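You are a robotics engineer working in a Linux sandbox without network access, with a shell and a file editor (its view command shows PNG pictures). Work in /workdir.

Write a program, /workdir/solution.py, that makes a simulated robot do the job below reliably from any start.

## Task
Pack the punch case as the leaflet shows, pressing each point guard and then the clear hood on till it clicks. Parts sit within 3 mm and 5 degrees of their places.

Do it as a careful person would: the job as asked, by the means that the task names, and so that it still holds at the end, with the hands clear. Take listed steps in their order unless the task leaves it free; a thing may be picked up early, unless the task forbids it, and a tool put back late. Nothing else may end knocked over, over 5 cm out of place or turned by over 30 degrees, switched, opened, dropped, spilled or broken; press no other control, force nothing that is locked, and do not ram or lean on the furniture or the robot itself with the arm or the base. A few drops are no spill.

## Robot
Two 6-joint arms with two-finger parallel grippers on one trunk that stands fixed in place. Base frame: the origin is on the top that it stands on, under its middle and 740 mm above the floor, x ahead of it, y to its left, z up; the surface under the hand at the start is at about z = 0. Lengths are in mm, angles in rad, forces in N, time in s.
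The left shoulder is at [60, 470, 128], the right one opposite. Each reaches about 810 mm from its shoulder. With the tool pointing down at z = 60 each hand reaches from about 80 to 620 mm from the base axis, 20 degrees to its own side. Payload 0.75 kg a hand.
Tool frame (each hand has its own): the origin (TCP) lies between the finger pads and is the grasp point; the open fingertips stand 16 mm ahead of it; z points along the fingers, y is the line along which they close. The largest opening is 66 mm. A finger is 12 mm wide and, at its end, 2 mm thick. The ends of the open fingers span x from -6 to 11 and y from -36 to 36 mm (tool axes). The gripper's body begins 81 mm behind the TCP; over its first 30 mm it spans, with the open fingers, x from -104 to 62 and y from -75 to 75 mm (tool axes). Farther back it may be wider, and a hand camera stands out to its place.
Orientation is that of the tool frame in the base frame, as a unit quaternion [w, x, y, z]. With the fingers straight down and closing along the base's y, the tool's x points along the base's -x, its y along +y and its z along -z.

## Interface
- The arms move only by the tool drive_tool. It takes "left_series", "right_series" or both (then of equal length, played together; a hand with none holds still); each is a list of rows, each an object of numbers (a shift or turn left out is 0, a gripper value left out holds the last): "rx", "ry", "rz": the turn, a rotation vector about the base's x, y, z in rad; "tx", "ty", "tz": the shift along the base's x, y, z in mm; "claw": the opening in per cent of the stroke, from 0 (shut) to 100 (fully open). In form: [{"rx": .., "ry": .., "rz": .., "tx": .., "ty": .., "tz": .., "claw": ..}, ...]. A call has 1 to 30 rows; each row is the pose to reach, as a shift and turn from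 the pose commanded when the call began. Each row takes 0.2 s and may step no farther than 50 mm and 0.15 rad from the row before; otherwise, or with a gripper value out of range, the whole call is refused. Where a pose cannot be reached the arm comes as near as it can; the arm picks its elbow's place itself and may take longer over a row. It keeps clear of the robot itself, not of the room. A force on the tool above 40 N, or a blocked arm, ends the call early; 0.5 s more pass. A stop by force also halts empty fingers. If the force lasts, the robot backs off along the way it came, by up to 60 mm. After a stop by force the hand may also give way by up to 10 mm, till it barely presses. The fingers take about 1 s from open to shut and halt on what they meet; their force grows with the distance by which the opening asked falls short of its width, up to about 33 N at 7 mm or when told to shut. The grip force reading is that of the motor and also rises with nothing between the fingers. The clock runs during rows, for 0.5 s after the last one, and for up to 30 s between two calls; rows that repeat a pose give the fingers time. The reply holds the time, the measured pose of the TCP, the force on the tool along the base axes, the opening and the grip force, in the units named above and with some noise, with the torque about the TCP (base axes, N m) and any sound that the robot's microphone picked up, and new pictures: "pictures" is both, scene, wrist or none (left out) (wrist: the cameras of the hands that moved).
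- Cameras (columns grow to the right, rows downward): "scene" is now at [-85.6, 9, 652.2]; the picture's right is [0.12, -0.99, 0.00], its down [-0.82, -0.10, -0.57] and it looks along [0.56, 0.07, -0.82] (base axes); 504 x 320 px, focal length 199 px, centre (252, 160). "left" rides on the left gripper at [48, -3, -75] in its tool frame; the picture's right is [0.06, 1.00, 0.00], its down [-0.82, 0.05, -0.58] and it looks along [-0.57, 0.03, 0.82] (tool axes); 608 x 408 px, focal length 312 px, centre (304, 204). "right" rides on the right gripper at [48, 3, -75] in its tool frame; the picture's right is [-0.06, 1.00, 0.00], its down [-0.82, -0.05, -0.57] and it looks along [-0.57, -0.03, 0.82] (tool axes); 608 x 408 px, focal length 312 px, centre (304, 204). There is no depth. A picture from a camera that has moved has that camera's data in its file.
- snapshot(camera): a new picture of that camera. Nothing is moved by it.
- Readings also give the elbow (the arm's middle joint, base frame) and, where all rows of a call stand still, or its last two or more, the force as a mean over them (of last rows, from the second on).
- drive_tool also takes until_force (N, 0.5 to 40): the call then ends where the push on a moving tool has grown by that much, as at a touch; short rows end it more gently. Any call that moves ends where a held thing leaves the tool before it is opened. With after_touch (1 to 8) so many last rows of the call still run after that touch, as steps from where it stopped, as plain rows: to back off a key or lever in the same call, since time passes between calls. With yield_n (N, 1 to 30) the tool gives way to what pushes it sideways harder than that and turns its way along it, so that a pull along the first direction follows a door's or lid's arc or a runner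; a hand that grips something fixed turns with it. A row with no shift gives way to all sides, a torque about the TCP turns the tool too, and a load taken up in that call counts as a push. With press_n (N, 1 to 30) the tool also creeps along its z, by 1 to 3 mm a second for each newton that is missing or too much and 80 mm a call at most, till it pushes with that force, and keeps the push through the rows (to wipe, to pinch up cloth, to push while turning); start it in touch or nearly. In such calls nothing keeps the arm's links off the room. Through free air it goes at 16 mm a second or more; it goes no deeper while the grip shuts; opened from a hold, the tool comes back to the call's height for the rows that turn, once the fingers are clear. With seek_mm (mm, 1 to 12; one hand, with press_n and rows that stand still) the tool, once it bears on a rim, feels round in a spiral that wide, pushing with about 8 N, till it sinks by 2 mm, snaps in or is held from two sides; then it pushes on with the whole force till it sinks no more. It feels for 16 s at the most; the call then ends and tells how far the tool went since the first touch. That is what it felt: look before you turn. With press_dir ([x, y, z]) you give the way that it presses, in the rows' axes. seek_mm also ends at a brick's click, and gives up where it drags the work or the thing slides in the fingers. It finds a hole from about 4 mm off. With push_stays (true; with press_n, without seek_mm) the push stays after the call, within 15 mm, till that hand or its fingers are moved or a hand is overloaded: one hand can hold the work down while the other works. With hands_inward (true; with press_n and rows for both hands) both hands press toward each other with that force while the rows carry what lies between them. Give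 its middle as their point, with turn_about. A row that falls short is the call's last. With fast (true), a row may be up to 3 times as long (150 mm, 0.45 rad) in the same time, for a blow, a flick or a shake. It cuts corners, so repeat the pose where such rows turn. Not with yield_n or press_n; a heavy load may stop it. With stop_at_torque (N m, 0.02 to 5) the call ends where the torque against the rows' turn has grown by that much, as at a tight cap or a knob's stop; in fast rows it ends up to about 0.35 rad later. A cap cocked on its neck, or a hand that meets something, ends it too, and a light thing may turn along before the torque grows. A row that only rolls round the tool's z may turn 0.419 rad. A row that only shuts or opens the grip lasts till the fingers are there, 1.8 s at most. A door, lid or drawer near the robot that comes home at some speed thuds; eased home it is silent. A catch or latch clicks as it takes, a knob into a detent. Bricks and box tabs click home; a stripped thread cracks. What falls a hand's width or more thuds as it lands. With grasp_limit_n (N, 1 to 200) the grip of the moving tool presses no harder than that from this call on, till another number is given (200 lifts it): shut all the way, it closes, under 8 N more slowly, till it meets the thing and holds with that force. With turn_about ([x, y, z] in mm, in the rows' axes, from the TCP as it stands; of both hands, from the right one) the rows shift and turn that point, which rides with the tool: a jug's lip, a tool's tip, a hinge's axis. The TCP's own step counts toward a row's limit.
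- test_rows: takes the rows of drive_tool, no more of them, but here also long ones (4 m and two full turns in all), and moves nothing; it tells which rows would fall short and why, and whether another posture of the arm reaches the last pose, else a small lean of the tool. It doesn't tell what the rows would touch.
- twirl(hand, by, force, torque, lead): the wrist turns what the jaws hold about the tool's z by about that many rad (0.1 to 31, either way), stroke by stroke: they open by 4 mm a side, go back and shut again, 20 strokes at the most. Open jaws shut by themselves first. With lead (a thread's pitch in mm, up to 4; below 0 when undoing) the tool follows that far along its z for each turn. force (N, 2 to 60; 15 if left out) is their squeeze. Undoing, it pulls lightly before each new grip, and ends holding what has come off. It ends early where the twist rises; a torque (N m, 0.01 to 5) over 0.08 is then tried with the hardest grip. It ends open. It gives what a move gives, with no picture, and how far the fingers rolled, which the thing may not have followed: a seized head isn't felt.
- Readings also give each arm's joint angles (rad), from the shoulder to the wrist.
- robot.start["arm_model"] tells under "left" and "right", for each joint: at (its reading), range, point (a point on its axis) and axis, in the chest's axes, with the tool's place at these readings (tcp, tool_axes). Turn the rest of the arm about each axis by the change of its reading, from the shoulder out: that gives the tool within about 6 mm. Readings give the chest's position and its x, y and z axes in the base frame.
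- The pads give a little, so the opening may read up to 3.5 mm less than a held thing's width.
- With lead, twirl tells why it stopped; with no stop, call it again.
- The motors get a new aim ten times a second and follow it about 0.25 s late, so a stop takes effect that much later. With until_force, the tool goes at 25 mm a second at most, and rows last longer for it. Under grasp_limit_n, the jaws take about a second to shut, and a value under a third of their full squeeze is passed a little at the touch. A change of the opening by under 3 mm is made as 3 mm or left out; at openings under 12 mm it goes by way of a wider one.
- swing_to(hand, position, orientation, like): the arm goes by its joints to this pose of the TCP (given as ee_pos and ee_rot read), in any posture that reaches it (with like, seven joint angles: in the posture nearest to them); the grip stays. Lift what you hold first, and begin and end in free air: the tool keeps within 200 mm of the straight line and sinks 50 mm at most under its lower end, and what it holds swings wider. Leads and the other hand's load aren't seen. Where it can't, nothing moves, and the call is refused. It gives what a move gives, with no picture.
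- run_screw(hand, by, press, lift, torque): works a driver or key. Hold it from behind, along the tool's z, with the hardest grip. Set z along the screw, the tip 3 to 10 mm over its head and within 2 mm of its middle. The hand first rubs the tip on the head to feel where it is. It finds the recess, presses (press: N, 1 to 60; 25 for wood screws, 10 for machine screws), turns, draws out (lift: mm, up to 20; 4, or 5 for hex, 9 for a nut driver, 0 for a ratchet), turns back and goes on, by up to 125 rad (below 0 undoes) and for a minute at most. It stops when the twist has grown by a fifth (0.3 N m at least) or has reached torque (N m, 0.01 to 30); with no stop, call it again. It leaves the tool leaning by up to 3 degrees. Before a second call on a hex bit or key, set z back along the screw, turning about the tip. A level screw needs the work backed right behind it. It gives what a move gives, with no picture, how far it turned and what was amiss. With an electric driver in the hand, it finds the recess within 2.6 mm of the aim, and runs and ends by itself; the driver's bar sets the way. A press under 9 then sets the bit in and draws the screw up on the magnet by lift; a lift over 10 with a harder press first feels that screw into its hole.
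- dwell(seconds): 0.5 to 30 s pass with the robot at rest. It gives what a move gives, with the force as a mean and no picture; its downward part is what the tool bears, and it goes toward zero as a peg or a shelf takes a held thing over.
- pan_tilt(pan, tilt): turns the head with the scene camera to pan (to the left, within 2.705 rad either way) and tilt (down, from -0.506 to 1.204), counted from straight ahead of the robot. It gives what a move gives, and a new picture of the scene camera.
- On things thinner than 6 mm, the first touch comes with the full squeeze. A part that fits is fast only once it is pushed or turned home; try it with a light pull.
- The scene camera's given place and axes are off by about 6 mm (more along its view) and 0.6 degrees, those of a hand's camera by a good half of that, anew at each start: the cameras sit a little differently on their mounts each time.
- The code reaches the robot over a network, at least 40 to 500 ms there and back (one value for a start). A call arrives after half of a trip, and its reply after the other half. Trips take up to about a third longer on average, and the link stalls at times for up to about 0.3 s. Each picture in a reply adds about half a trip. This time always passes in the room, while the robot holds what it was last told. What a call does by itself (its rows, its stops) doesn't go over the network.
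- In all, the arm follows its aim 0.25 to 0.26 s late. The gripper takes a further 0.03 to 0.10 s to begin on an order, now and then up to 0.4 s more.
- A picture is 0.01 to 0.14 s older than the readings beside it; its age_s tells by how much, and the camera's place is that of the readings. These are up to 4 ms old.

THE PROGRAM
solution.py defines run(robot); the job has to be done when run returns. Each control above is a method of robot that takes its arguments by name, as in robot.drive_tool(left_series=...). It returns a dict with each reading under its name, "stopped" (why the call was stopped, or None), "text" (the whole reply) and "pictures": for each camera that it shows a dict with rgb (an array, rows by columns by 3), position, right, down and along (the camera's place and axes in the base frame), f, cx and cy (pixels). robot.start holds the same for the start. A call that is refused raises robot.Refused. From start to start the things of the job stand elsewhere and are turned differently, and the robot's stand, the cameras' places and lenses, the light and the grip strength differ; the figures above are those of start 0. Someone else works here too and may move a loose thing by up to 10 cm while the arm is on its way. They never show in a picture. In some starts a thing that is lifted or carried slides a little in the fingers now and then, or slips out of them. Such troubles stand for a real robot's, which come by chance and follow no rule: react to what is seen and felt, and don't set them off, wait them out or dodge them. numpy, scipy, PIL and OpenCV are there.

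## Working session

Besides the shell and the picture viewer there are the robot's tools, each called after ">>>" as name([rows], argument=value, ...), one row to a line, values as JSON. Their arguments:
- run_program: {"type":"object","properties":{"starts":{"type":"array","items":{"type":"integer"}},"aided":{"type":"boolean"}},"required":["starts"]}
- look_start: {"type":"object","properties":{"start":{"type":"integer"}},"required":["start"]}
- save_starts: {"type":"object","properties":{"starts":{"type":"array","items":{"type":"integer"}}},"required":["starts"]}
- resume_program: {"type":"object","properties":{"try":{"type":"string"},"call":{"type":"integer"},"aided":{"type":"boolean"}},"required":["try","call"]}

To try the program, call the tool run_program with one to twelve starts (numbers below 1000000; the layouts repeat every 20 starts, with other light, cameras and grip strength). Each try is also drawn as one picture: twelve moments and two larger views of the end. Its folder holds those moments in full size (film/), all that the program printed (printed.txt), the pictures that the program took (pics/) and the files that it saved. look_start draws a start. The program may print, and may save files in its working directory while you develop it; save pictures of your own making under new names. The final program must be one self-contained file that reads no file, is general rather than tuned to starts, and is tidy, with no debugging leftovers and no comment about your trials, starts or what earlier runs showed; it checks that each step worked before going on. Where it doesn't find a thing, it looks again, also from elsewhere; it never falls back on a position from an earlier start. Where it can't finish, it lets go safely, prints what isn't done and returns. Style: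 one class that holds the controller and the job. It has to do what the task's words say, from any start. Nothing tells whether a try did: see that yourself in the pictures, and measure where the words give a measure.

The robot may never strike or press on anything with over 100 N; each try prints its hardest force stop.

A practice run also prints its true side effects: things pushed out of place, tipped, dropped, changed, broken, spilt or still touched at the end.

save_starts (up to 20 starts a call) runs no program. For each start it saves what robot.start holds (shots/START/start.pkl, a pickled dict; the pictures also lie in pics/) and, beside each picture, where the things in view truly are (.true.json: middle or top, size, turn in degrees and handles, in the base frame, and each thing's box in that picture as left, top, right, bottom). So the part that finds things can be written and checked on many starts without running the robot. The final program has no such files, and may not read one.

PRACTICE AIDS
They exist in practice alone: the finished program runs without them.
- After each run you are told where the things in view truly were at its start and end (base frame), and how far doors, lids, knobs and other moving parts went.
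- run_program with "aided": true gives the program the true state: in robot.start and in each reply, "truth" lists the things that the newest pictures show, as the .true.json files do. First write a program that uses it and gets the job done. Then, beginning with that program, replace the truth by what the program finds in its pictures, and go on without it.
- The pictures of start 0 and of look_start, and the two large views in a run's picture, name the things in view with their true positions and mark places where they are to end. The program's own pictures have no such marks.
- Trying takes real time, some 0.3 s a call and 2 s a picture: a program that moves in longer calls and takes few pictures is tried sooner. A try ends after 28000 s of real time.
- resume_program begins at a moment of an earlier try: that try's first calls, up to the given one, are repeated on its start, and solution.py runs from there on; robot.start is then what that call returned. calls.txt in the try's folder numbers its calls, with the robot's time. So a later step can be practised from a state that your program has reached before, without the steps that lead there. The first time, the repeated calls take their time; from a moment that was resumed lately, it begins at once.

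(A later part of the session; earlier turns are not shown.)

View /workdir/v/m0.png

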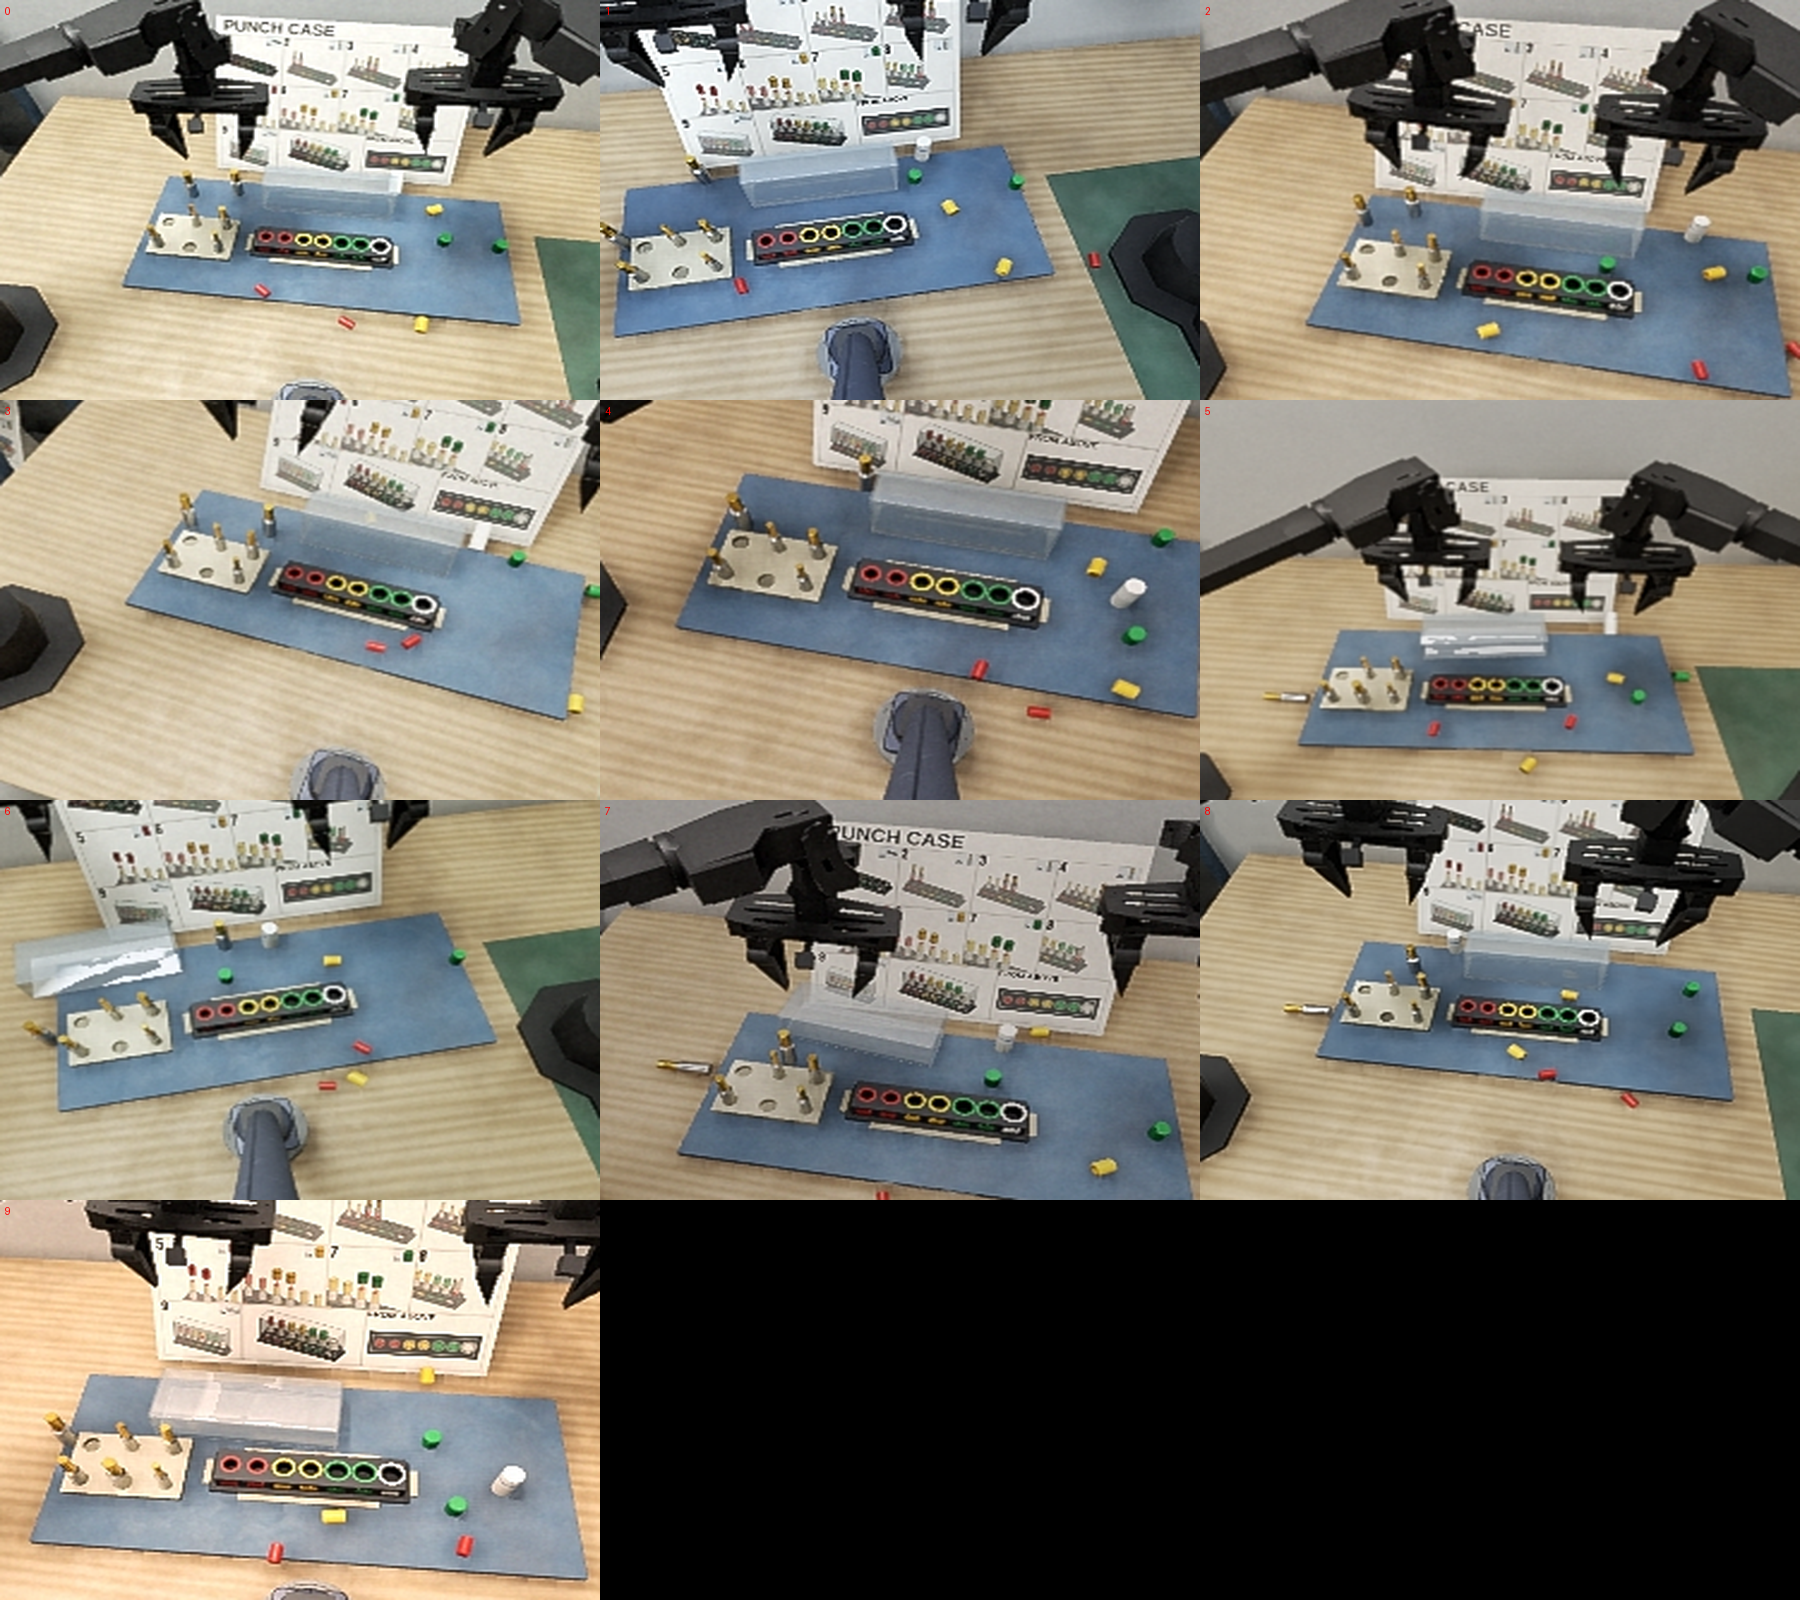

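View /workdir/v/m10.png

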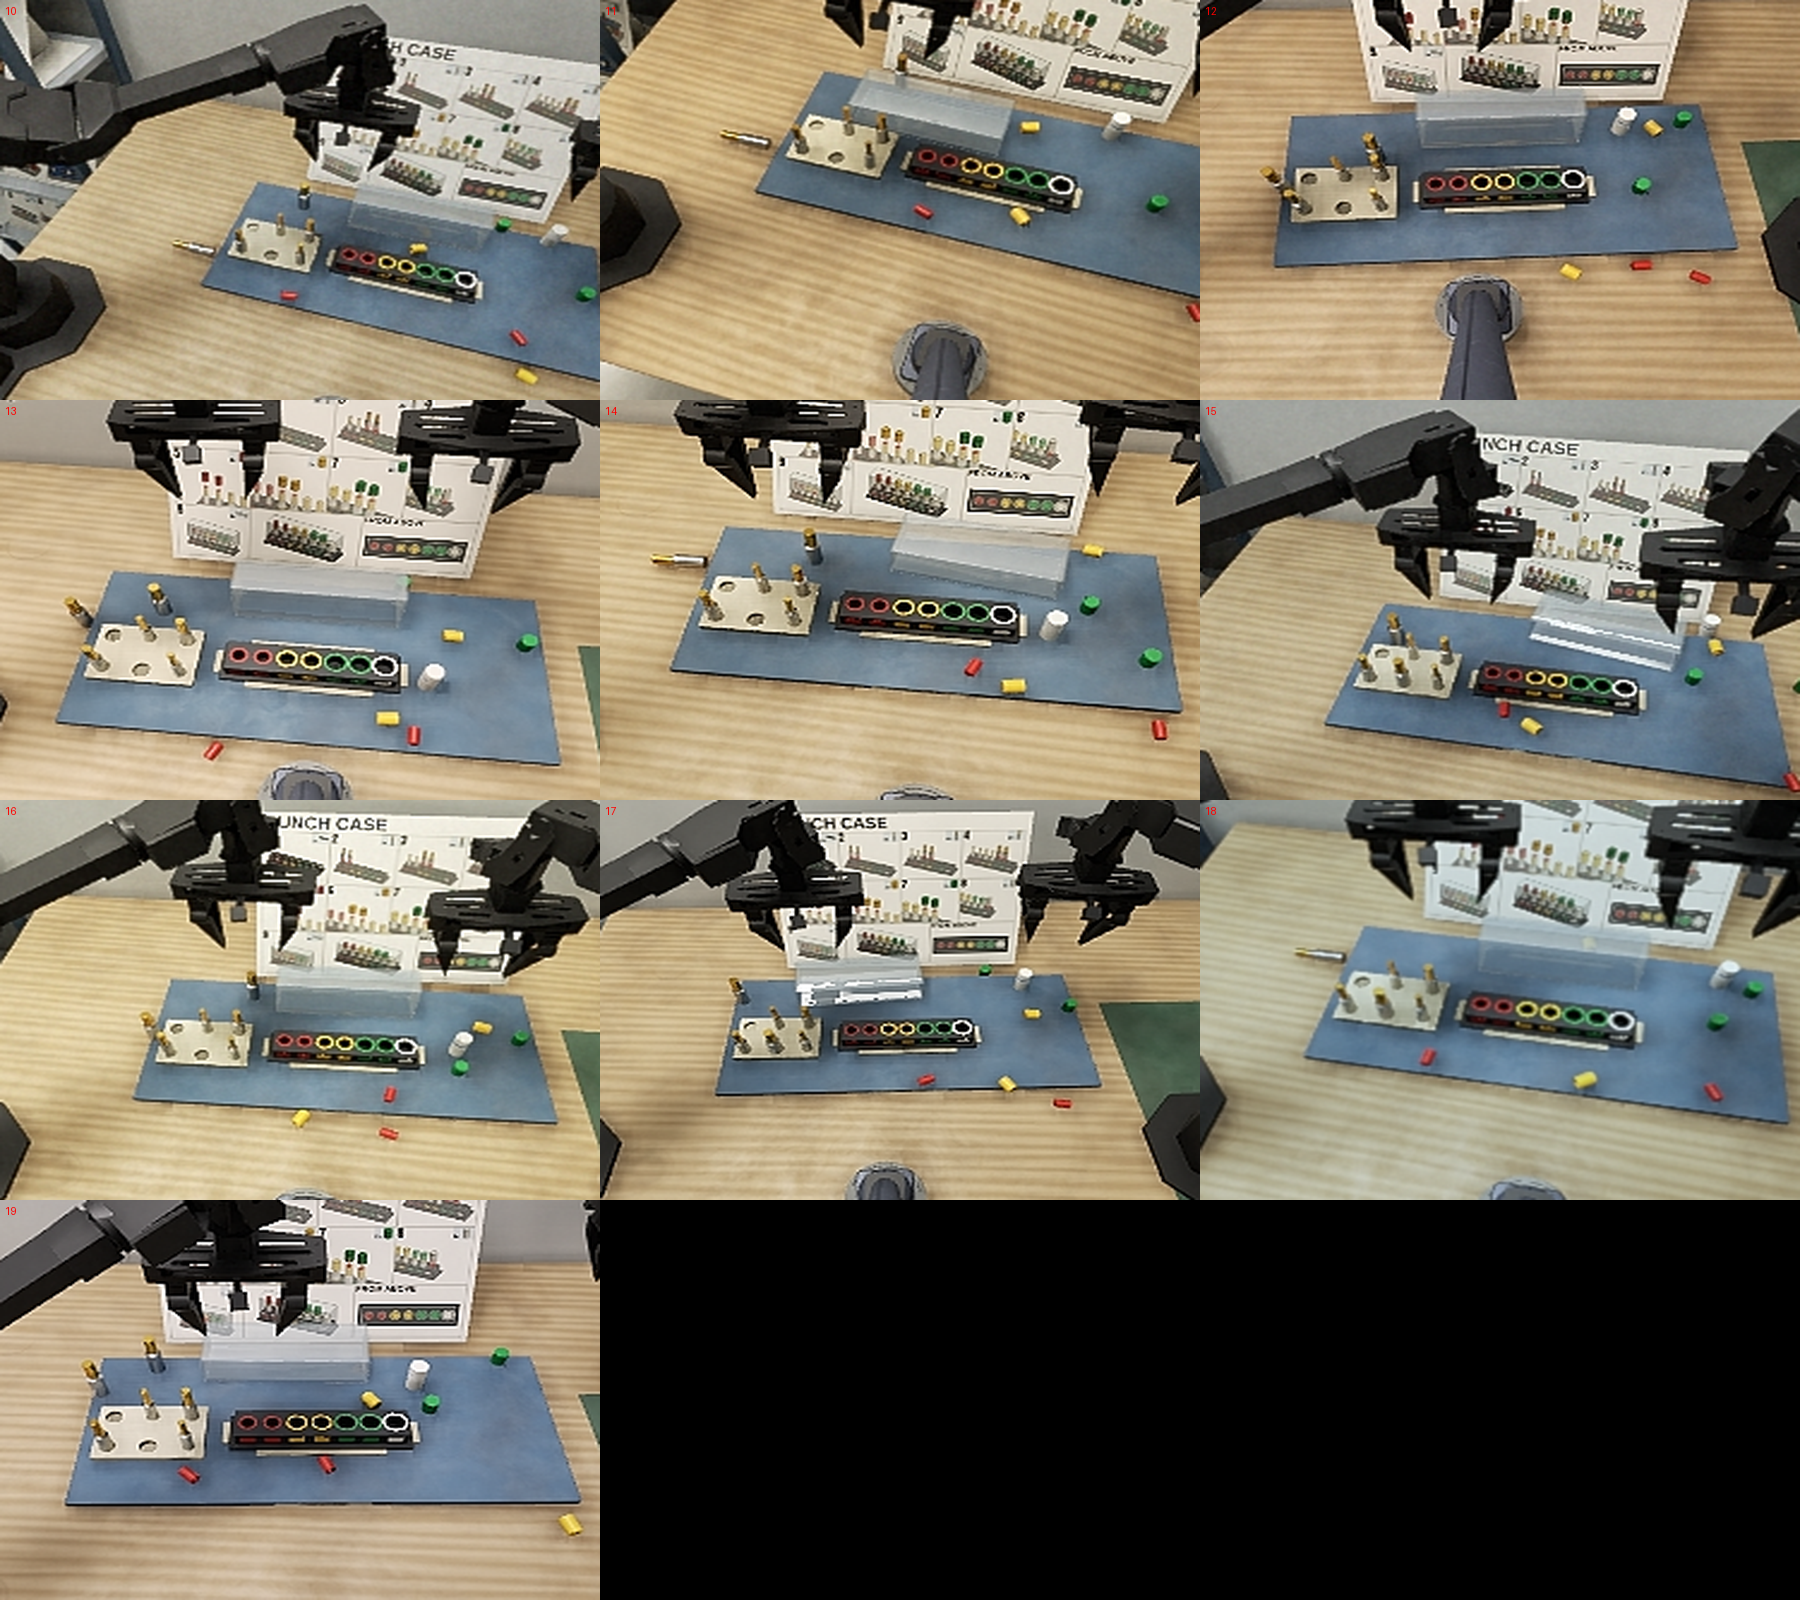

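```bash
cd /workdir; tail -n +186 truth.txt | grep -v -e "small order" -e "medium order" -e "case board" | sed -e 's/\[[0-9.]*, [0-9.]*, [0-9.]*\] yaw/yaw/' -e 's/\.0//g' -e 's/  */ /g'; python3 -c "
import pickle
for s in range(20):
    d=pickle.load(open(f'shots/{s}/start.pkl','rb'))
    p=d['pictures']
    print(s,d['left_ee_pos'],d['right_ee_pos'],d['head pan, tilt'],p['scene']['position'],p['scene']['f'],p['left']['f'],p['right']['f'],p['scene']['rgb'].shape,p['left']['rgb'].shape, d['chest position'])
"
```

```text
 yellow point guard [346, -54, 20] yaw 142 tilt 90 [12, 29] 
--- 11
 case foot [290, 10, 27] yaw -90 tilt 0 [12, 42] 
 clear case hood [377, 117, 38] yaw -91 tilt 90 [12, 63] 
 green point guard [306, -200, 24] yaw -178 tilt 0 [12, 35] 
 green point guard [456, -282, 10] yaw -113 tilt 90 [-2, 21] 
 large order punch [267, 351, 10] yaw -180 tilt 90 [-4, 24] 
 large order punch [439, 178, 47] yaw -80 tilt 0 [12, 82] 
 red point guard [157, -267, 7] yaw -148 tilt 90 [0, 14] 
 red point guard [207, 77, 19] yaw 168 tilt 90 [12, 26] 
 silica gel canister [424, -129, 36] yaw -143 tilt 0 [12, 60] 
 yellow point guard [235, -41, 20] yaw 161 tilt 90 [12, 29] 
 yellow point guard [400, -19, 20] yaw -139 tilt 90 [12, 29] 
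--- 12
 case foot [190, -40, 27] yaw -90 tilt 0 [12, 42] 
 clear case hood [295, -40, 53] yaw -90 tilt 0 [12, 93] 
 green point guard [183, -218, 24] yaw -4 tilt 0 [12, 35] 
 green point guard [301, -294, 24] yaw -2 tilt 0 [12, 35] 
 large order punch [200, 242, 47] yaw -166 tilt 0 [12, 82] 
 large order punch [251, 125, 47] yaw -90 tilt 0 [12, 82] 
 punch case leaflet [457, -73, 133] yaw -92 tilt 0 [0, 265] 
 red point guard [39, -274, 7] yaw -31 tilt 90 [-3, 17] 
 red point guard [61, -204, 7] yaw 91 tilt 90 [0, 14] 
 silica gel canister [293, -207, 36] yaw -75 tilt 0 [12, 60] 
 yellow point guard [55, -115, 8] yaw 55 tilt 90 [0, 17] 
 yellow point guard [288, -252, 20] yaw -148 tilt 90 [12, 29] 
--- 13
 case foot [190, 10, 27] yaw -90 tilt 0 [12, 42] 
 clear case hood [295, 10, 53] yaw -90 tilt 0 [12, 93] 
 green point guard [254, -256, 24] yaw -82 tilt 0 [12, 35] 
 green point guard [353, -103, 12] yaw 94 tilt 0 [0, 23] 
 large order punch [243, 311, 35] yaw -71 tilt 0 [0, 70] 
 large order punch [269, 210, 47] yaw 3 tilt 0 [12, 82] 
 punch case leaflet [476, 13, 133] yaw -90 tilt 0 [0, 265] 
 red point guard [60, 109, 7] yaw -116 tilt 90 [-1, 15] 
 red point guard [100, -115, 19] yaw 115 tilt 90 [12, 26] 
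 silica gel canister [180, -132, 36] yaw 157 tilt 0 [12, 60] 
 yellow point guard [121, -85, 20] yaw 169 tilt 90 [12, 29] 
 yellow point guard [258, -164, 20] yaw -166 tilt 90 [12, 29] 
--- 14
 case foot [290, 10, 27] yaw -90 tilt 0 [12, 42] 
 clear case hood [395, -46, 38] yaw -99 tilt 90 [12, 63] 
 green point guard [249, -248, 24] yaw 89 tilt 0 [12, 35] 
 green point guard [328, -184, 24] yaw -118 tilt 0 [12, 35] 
 large order punch [365, 342, 10] yaw 2 tilt 90 [-2, 22] 
 large order punch [382, 164, 47] yaw -118 tilt 0 [12, 82] 
 red point guard [153, -253, 7] yaw -179 tilt 90 [0, 14] 
 red point guard [216, -48, 19] yaw -164 tilt 90 [12, 26] 
 silica gel canister [281, -136, 36] yaw 113 tilt 0 [12, 60] 
 yellow point guard [193, -93, 20] yaw -140 tilt 90 [12, 29] 
 yellow point guard [433, -195, 20] yaw 134 tilt 90 [12, 29] 
--- 15
 case foot [340, 10, 27] yaw -90 tilt 0 [12, 42] 
 clear case hood [462, -49, 38] yaw 80 tilt 90 [12, 63] 
 green point guard [391, -172, 24] yaw -172 tilt 0 [12, 35] 
 green point guard [406, -321, 12] yaw 147 tilt 180 [0, 23] 
 large order punch [314, 215, 48] yaw -90 tilt 0 [13, 83] 
 large order punch [402, 250, 47] yaw 21 tilt 0 [12, 82] 
 red point guard [233, -276, 19] yaw 107 tilt 90 [12, 26] 
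 red point guard [289, 72, 19] yaw 115 tilt 90 [12, 26] 
 silica gel canister [501, -199, 24] yaw -68 tilt 0 [0, 48] 
 yellow point guard [266, 34, 20] yaw 132 tilt 90 [12, 29] 
 yellow point guard [461, -208, 20] yaw 134 tilt 90 [12, 29] 
--- 16
 case foot [290, -40, 27] yaw -90 tilt 0 [12, 42] 
 clear case hood [395, -40, 53] yaw -90 tilt 0 [12, 93] 
 green point guard [263, -205, 24] yaw 57 tilt 0 [12, 35] 
 green point guard [330, -302, 24] yaw 146 tilt 0 [12, 35] 
 large order punch [302, 244, 47] yaw -100 tilt 0 [12, 82] 
 large order punch [403, 106, 47] yaw -119 tilt 0 [12, 82] 
 punch case leaflet [563, -100, 133] yaw -89 tilt 0 [0, 265] 
 red point guard [147, -103, 7] yaw 71 tilt 90 [0, 14] 
 silica gel canister [303, -207, 36] yaw -80 tilt 0 [12, 60] 
 yellow point guard [164, 15, 8] yaw 150 tilt 90 [0, 17] 
 yellow point guard [352, -250, 20] yaw -112 tilt 90 [12, 29] 
--- 17
 case foot [290, -40, 27] yaw -90 tilt 0 [12, 42] 
 clear case hood [414, 36, 38] yaw 94 tilt 90 [12, 63] 
 green point guard [348, -317, 24] yaw -88 tilt 0 [12, 35] 
 green point guard [452, -191, 12] yaw 161 tilt 0 [0, 23] 
 large order punch [264, 165, 48] yaw -90 tilt 0 [13, 83] 
 large order punch [384, 235, 47] yaw 93 tilt 0 [12, 82] 
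 punch case leaflet [575, -40, 133] yaw -90 tilt 0 [0, 265] 
 silica gel canister [407, -246, 36] yaw -176 tilt 0 [12, 60] 
 yellow point guard [182, -185, 20] yaw -150 tilt 90 [12, 29] 
 yellow point guard [332, -250, 20] yaw -105 tilt 90 [12, 29] 
--- 18
 case foot [290, 10, 27] yaw -90 tilt 0 [12, 42] 
 clear case hood [395, 10, 53] yaw -90 tilt 0 [12, 93] 
 green point guard [321, -198, 24] yaw -127 tilt 0 [12, 35] 
 green point guard [389, -246, 24] yaw 110 tilt 0 [12, 35] 
 large order punch [264, 215, 48] yaw -90 tilt 0 [13, 83] 
 large order punch [366, 342, 10] yaw 179 tilt 90 [-2, 22] 
 red point guard [201, 146, 19] yaw 124 tilt 90 [12, 26] 
 red point guard [207, -193, 19] yaw 148 tilt 90 [12, 26] 
 silica gel canister [401, -205, 36] yaw -63 tilt 0 [12, 60] 
 yellow point guard [198, -44, 20] yaw 130 tilt 90 [12, 29] 
 yellow point guard [456, -28, 8] yaw -168 tilt 90 [0, 17] 
--- 19
 case foot [340, -40, 27] yaw -90 tilt 0 [12, 42] 
 clear case hood [476, 2, 38] yaw -91 tilt 90 [12, 63] 
 green point guard [384, -178, 24] yaw -5 tilt 0 [12, 35] 
 green point guard [479, -283, 24] yaw -48 tilt 0 [12, 35] 
 large order punch [417, 239, 47] yaw 129 tilt 0 [12, 82] 
 large order punch [465, 172, 47] yaw -42 tilt 0 [12, 82] 
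 red point guard [269, 113, 19] yaw 60 tilt 90 [12, 26] 
 red point guard [285, -45, 19] yaw 30 tilt 90 [12, 26] 
 silica gel canister [429, -164, 36] yaw 131 tilt 0 [12, 60] 
 yellow point guard [197, -309, 8] yaw 15 tilt 90 [0, 17] 
 yellow point guard [394, -105, 20] yaw 37 tilt 90 [12, 29] 
0 [317.6, 156.9, 231.1] [328.8, -132.1, 265.2] [0.122, 0.969] [-85.6   9.  652.2] 198.9 312.2 312.2 (320, 504, 3) (408, 608, 3) [0.1, -0.1, 128.0]
1 [334.8, 117.3, 259.2] [315.8, -161.2, 280.5] [-0.18, 1.108] [-95.9 -11.6 642.3] 203.8 312.2 312.2 (320, 504, 3) (408, 608, 3) [0.2, -0.2, 127.9]
2 [320.8, 150.5, 230.5] [345.5, -79.6, 230.4] [0.188, 0.908] [-82.7  14.7 656.8] 233.1 312.2 312.2 (320, 504, 3) (408, 608, 3) [-0.1, -0.1, 128.1]
3 [306.2, 178.8, 282.6] [318.7, -155.4, 273.8] [0.333, 1.073] [-96.   22.1 644.7] 227.4 312.2 312.2 (320, 504, 3) (408, 608, 3) [-0.1, 0.0, 128.1]
4 [350.5, 55.3, 230.2] [353.8, -305.6, 259.4] [0.206, 1.182] [-101.7   12.2  637.9] 247.6 312.2 312.2 (320, 504, 3) (408, 608, 3) [-0.1, -0.1, 128.1]
5 [340.5, 99.0, 230.4] [326.9, -135.8, 230.6] [0.019, 0.866] [-78.8   1.6 660.2] 192.3 312.2 312.2 (320, 504, 3) (408, 608, 3) [0.0, -0.1, 128.1]
6 [365.7, 204.1, 231.2] [313.1, -165.7, 232.0] [-0.206, 1.157] [-99.8 -12.6 639.3] 205.8 312.2 312.2 (320, 504, 3) (408, 608, 3) [0.0, 0.1, 128.2]
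7 [323.2, 145.5, 230.8] [316.1, -160.9, 288.1] [0.161, 0.878] [-80.6  12.9 659.2] 245.0 312.2 312.2 (320, 504, 3) (408, 608, 3) [0.0, -0.1, 127.8]
8 [304.7, 181.1, 275.6] [280.9, -73.3, 266.0] [0.133, 1.035] [-90.2   9.3 647.4] 205.2 312.2 312.2 (320, 504, 3) (408, 608, 3) [-0.0, -0.1, 127.9]
9 [327.2, 135.9, 231.0] [311.2, -169.1, 251.4] [0.086, 1.052] [-90.9   5.8 646.1] 259.0 312.2 312.2 (320, 504, 3) (408, 608, 3) [0.1, -0.1, 128.2]
10 [343.5, 88.8, 229.3] [353.0, -224.9, 231.6] [0.291, 0.958] [-87.7  21.7 652.9] 197.3 312.2 312.2 (320, 504, 3) (408, 608, 3) [0.1, 0.0, 128.1]
11 [316.1, 160.2, 231.4] [310.1, -171.4, 262.4] [0.307, 1.124] [-99.   19.3 641.3] 230.2 312.2 312.2 (320, 504, 3) (408, 608, 3) [0.0, -0.1, 128.0]
12 [289.7, 19.6, 229.5] [271.7, -228.0, 334.3] [-0.056, 1.201] [-102.1   -3.3  636.7] 214.1 312.2 312.2 (320, 504, 3) (408, 608, 3) [0.0, -0.1, 127.8]
13 [329.6, 130.1, 230.9] [332.5, -121.9, 230.0] [0.103, 1.061] [-91.8   7.1 645.5] 230.4 312.2 312.2 (320, 504, 3) (408, 608, 3) [0.1, 0.1, 127.9]
14 [320.0, 152.1, 232.0] [315.8, -161.1, 271.8] [0.108, 1.037] [-90.    7.6 647.3] 250.9 312.2 312.2 (320, 504, 3) (408, 608, 3) [0.1, 0.0, 128.1]
15 [331.8, 124.9, 230.4] [266.8, -112.9, 285.9] [0.161, 0.857] [-79.5  13.1 660.8] 229.5 312.2 312.2 (320, 504, 3) (408, 608, 3) [-0.1, 0.1, 128.1]
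16 [343.6, 88.0, 230.0] [309.8, -171.4, 231.2] [0.079, 0.972] [-85.5   5.8 652. ] 208.7 312.2 312.2 (320, 504, 3) (408, 608, 3) [-0.0, 0.0, 128.0]
17 [341.1, 94.6, 230.6] [343.8, -238.6, 232.2] [-0.031, 0.997] [-87.   -2.3 650.1] 191.7 312.2 312.2 (320, 504, 3) (408, 608, 3) [0.1, 0.1, 127.9]
18 [326.9, 136.8, 231.1] [268.6, -108.7, 289.0] [0.185, 1.035] [-90.7  12.9 647.4] 238.2 312.2 312.2 (320, 504, 3) (408, 608, 3) [-0.1, 0.1, 128.0]
19 [351.5, 49.7, 229.3] [440.3, -357.0, 231.9] [-0.01, 0.963] [-84.7  -0.8 652.6] 261.6 312.2 312.2 (320, 504, 3) (408, 608, 3) [-0.2, -0.0, 127.9]
```

>>> look_start(start=5)

```text
clock: 0.0
left_ee_pos: [340.5, 99.0, 230.4]
left_ee_rot: [-0.005, 0.001, 1.0, 0.005]
left_ft_force: [0.2, -0.8, 0.7]
left_moment: [0.03, -0.02, -0.01]
left_opening: 66.1
left_grasp_force: 0.0
left_joint angles: [0.923, 0.4, 0.0, 1.005, 0.002, 1.749, 0.922]
left_elbow: [164.0, 333.0, 381.1]
right_ee_pos: [326.9, -135.8, 230.6]
right_ee_rot: [-0.004, 0.001, 1.0, -0.004]
right_ft_force: [0.0, -0.8, 0.2]
right_moment: [-0.03, -0.01, -0.01]
right_opening: 66.1
right_grasp_force: 0.1
right_joint angles: [0.897, 0.246, 0.0, 1.236, 0.0, 1.67, 0.897]
right_elbow: [142.2, -368.1, 404.1]
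chest position: [0.0, -0.1, 128.1]
chest axes: [[1.0, 0.0, 0.0], [0.0, 1.0, 0.0], [0.0, 0.0, 1.0]]
head pan, tilt: [0.019, 0.866]
pictures: runs/002_start5/pics/000_scene.png, runs/002_start5/pics/000_right.png, runs/002_start5/pics/000_left.png
```

```bash
cd /workdir; python3 -c "
from PIL import Image, ImageDraw
W=Image.new('RGB',(1824,1632))
for i,s in enumerate([5,7,9,11,14,15]):
    for j,c in enumerate(['left','right']):
        k=i*2+j
        im=Image.open(f'shots/{s}/pics/000_{c}.png').rotate(180)
        ImageDraw.Draw(im).text((5,5),f'{s} {c}',fill='red')
        W.paste(im,((k%3)*608,(k//3)*408))
W.save('v/w.png')
"
```

```text
(no output)
```

View /workdir/v/w.png

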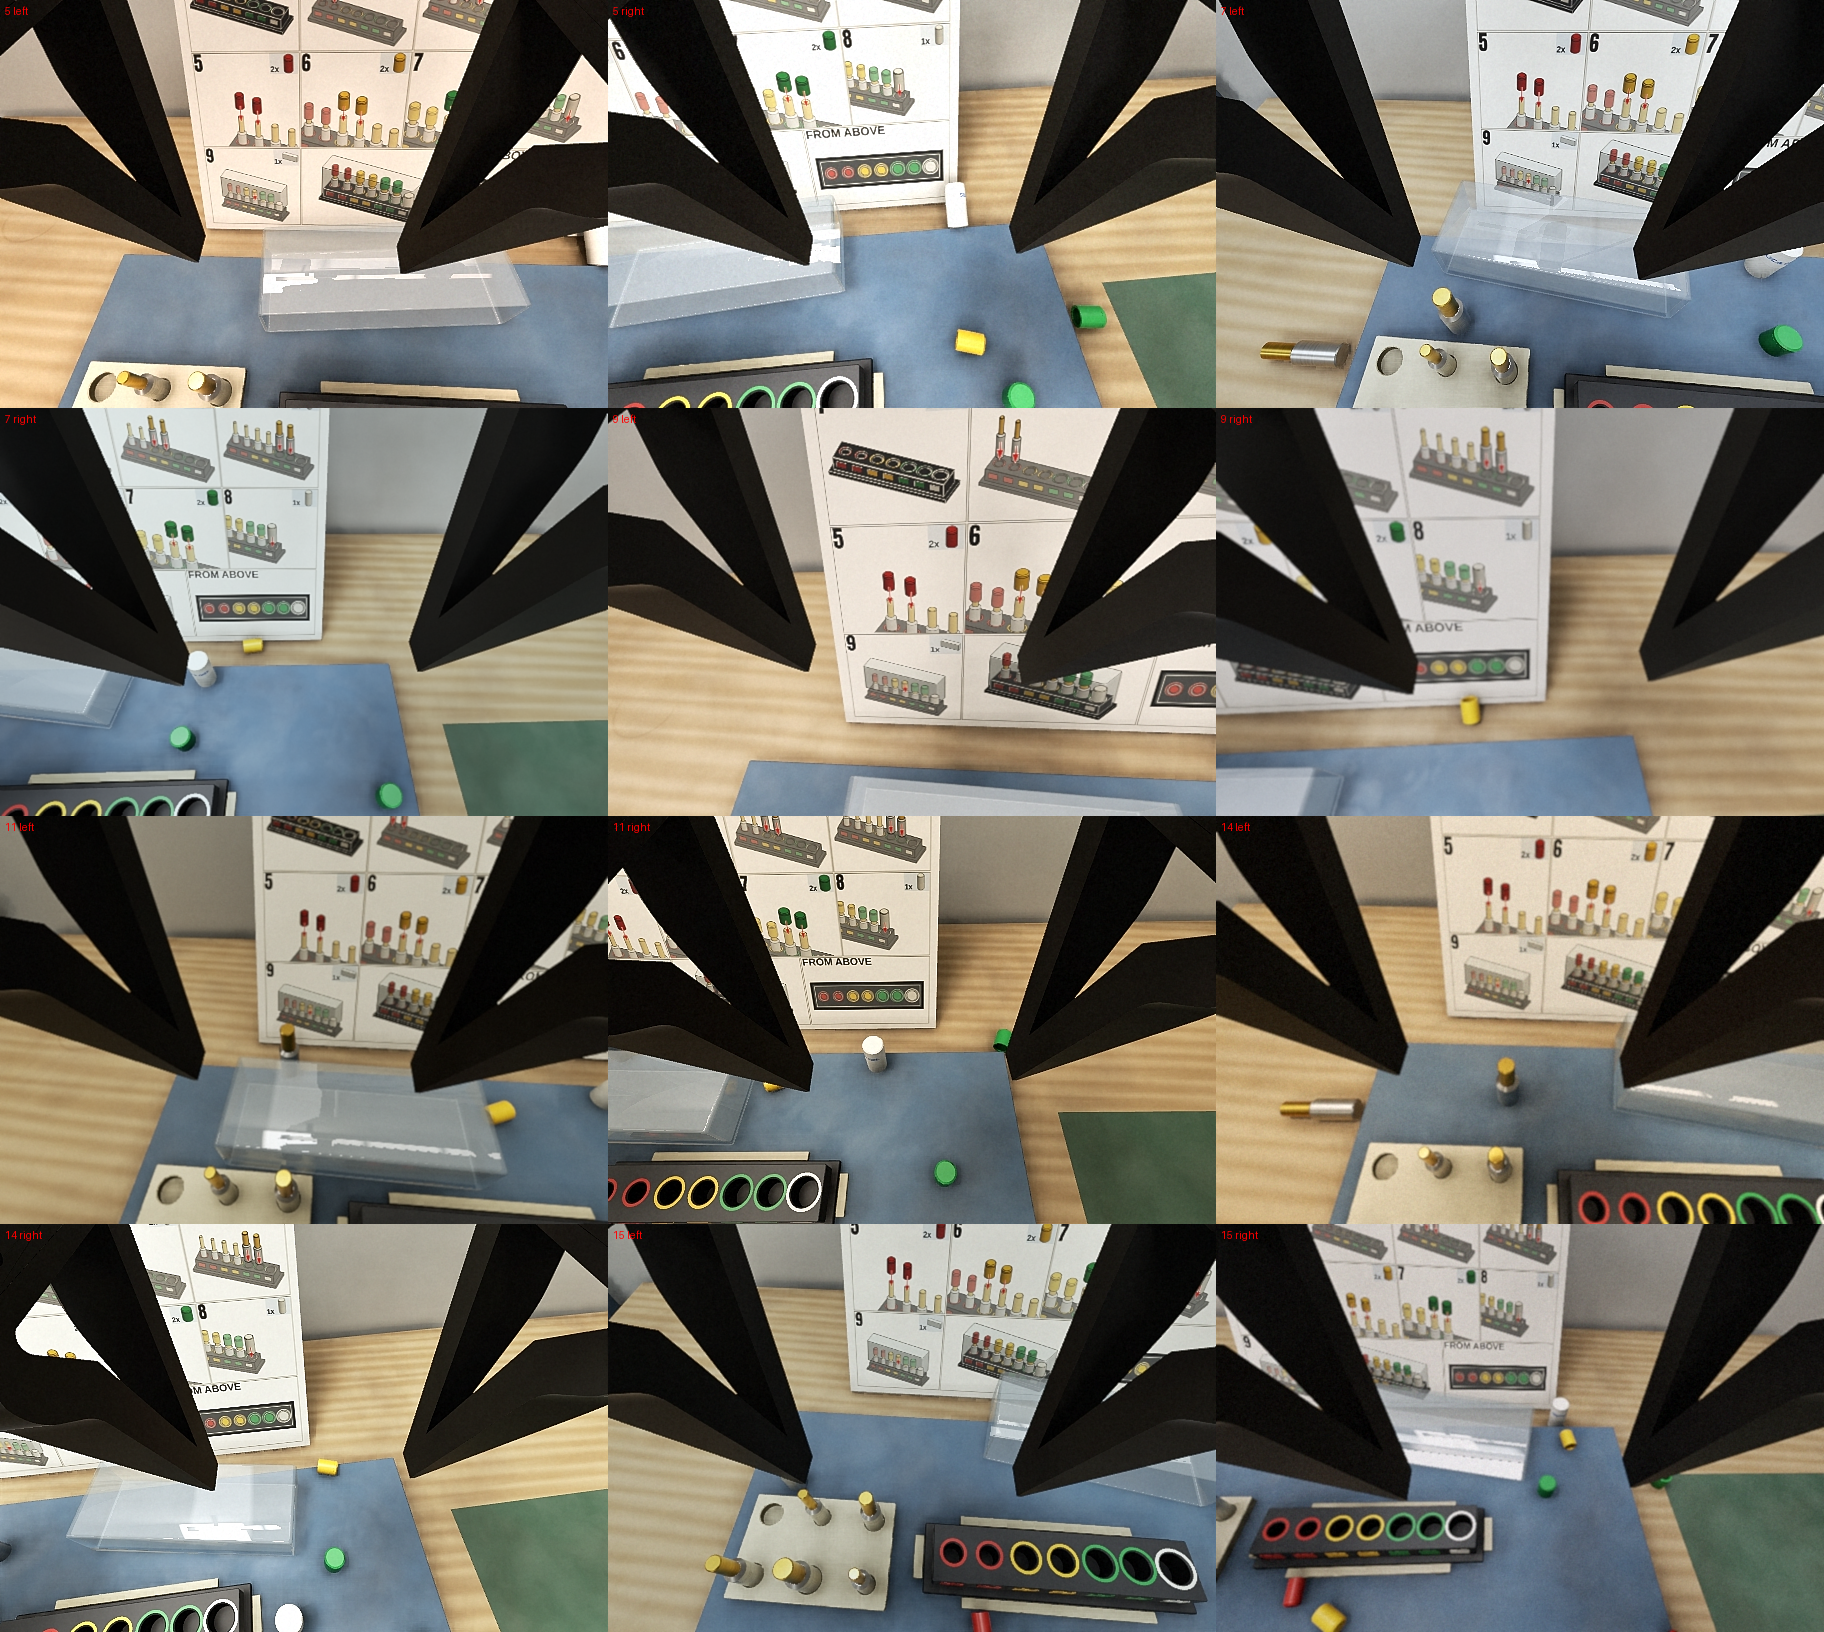

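```bash
cd /workdir; mkdir -p dev; cat > dev/kin0.py <<'E'
import pickle, numpy as np
from scipy.spatial.transform import Rotation as Rot
np.set_printoptions(precision=4,suppress=True)
d=pickle.load(open('shots/0/start.pkl','rb'))
for h in ['left','right']:
    m=d['arm_model'][h]
    P=np.array(m['point']);A=np.array(m['axis']);at=np.array(m['at'])
    tcp=np.array(m['tcp']);T=np.array(m['tool_axes']).T
    for i in range(7):
        if i==2: continue
        R=Rot.from_rotvec(-at[i]*A[i]/np.linalg.norm(A[i])).as_matrix()
        for j in range(i+1,7):
            P[j]=P[i]+R@(P[j]-P[i]);A[j]=R@A[j]
        tcp=P[i]+R@(tcp-P[i]);T=R@T
    print(h);print(P);print(A);print(tcp);print(T)
E
python3 dev/kin0.py
cat > dev/base0.py <<'E'
import numpy as np, pickle, time, os
from scipy.spatial.transform import Rotation as Rot
def q2R(q): return Rot.from_quat([q[1],q[2],q[3],q[0]]).as_matrix()
def rv(v): return Rot.from_rotvec(v).as_matrix()
def lg(R): return Rot.from_matrix(R).as_rotvec()
DOWN=np.diag([-1.,1,-1])
def ori(yaw,pitch=0,roll=0):
    return rv([0,0,np.radians(yaw)])@DOWN@rv([0,np.radians(pitch),0])@rv([np.radians(roll),0,0])
class B:
    def __init__(s,robot):
        s.r=robot; s.last=robot.start; s.log=[('start',{},robot.start)]
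        s.cmd={h:(np.array(s.last[h+'_ee_pos']),q2R(s.last[h+'_ee_rot'])) for h in('left','right')}
    def call(s,name,**k):
        t=time.time(); r=getattr(s.r,name)(**k)
        r['_dt']=time.time()-t; r['_cmd']=dict(s.cmd)
        s.log.append((name,k,r))
        if 'left_ee_pos' in r: s.last=r
        return r
    def go(s,h,p,R,claw=None,step=30,rot=.12,hold=2,**k):
        p0,R0=s.cmd[h]; d=np.array(p,float)-p0; w=lg(R@R0.T)
        n=max(1,int(np.ceil(max(np.linalg.norm(d)/step,np.linalg.norm(w)/rot))))
        if n+hold>30:
            s.go(h,p0+d/2,rv(w/2)@R0,claw,step,rot,0); return s.go(h,p,R,claw,step,rot,hold,**k)
        rows=[]
        for i in range(1,n+1+hold):
            f=min(1,i/n); row=dict(zip(('tx','ty','tz','rx','ry','rz'),map(float,np.r_[d*f,w*f])))
            if claw is not None: row['claw']=claw
            rows.append(row)
        s.cmd[h]=(np.array(p,float),R)
        r=s.call('drive_tool',**{h+'_series':rows},**k)
        e=np.array(r[h+'_ee_pos'])-p; er=np.degrees(lg(q2R(r[h+'_ee_rot'])@R.T))
        print(len(s.log)-1,h,np.round(p,1),'err',e.round(1),er.round(1),'F',r[h+'_ft_force'],r['stopped'],'t',r['clock'],'dt %.1f'%r['_dt'])
        return r
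    def save(s): pickle.dump(s.log,open('log.pkl','wb'))
E
cat > dev/e1.py <<'E'
def run(robot):
    b=B(robot); print(os.getcwd(), os.listdir('.'), os.path.exists('/workdir/dev'), os.cpu_count())
    try:
        b.go('right',[250,-300,260],ori(0))
        for p,y,pt in [([300,120,200],0,0),([300,40,170],0,-20),([300,40,150],-60,-20),([290,60,130],-90,-20),([290,60,130],-45,0),([250,150,150],0,0),([290,200,150],0,-20),([290,200,150],-70,-20),([280,100,200],0,-33),([200,100,200],40,-20)]:
            r=b.go('left',p,ori(y,pt),pictures='wrist')
        print(r['text'])
        b.go('left',[250,100,200],ori(0,0),claw=0,hold=6,pictures='both')
        b.go('right',[250,-100,200],ori(90,30),pictures='wrist')
        b.go('left',[250,100,200],ori(90,0),claw=0,pictures='both')
        b.call('snapshot',camera='right')
        b.go('left',[250,100,200],ori(45,0),claw=100,hold=6,pictures='both')
        b.call('snapshot',camera='right')
        b.go('left',[250,300,260],ori(0))
        for p,y,pt in [([300,-120,200],0,0),([300,-40,170],0,-20),([300,-40,150],60,-20),([290,-60,130],90,-20),([330,-180,100],45,0),([390,-166,80],0,0),([162,-142,100],0,0),([162,-142,60],90,0),([280,-100,200],0,-33)]:
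            r=b.go('right',p,ori(y,pt),pictures='wrist')
    finally: b.save()
E
cat dev/base0.py dev/e1.py > solution.py
```

```text
left
[[ 60.     470.     -48.    ]
 [ 60.     470.       0.    ]
 [ 60.     470.       0.    ]
 [119.5596 469.9664 300.0584]
 [119.5607 469.967  500.0889]
 [119.5591 469.999  600.0655]
 [119.5781 469.9605 704.8733]]
[[ 0.      0.     -1.    ]
 [-0.      1.      0.    ]
 [ 0.      0.      0.    ]
 [-0.      1.      0.    ]
 [-0.0001  0.     -1.    ]
 [-0.      1.      0.    ]
 [-0.0001  0.     -1.    ]]
[119.4932 469.9381 799.8794]
[[ 1.      0.0008 -0.0007]
 [-0.0009  1.     -0.    ]
 [ 0.0007  0.      1.    ]]
right
[[  60.     -470.      -48.    ]
 [  60.     -470.        0.    ]
 [  60.     -470.        0.    ]
 [ 119.5694 -470.014   300.0284]
 [ 119.6441 -470.0167  500.0452]
 [ 119.6172 -470.0101  599.9961]
 [ 119.5819 -470.0067  704.704 ]]
[[ 0.      0.      1.    ]
 [-0.      1.      0.    ]
 [ 0.      0.      0.    ]
 [-0.      1.      0.    ]
 [ 0.0001  0.      1.    ]
 [-0.      1.     -0.    ]
 [ 0.0002 -0.      1.    ]]
[ 119.5483 -470.061   799.7118]
[[ 1.     -0.0007 -0.0006]
 [ 0.0007  1.     -0.    ]
 [ 0.0006  0.0001  1.    ]]
```

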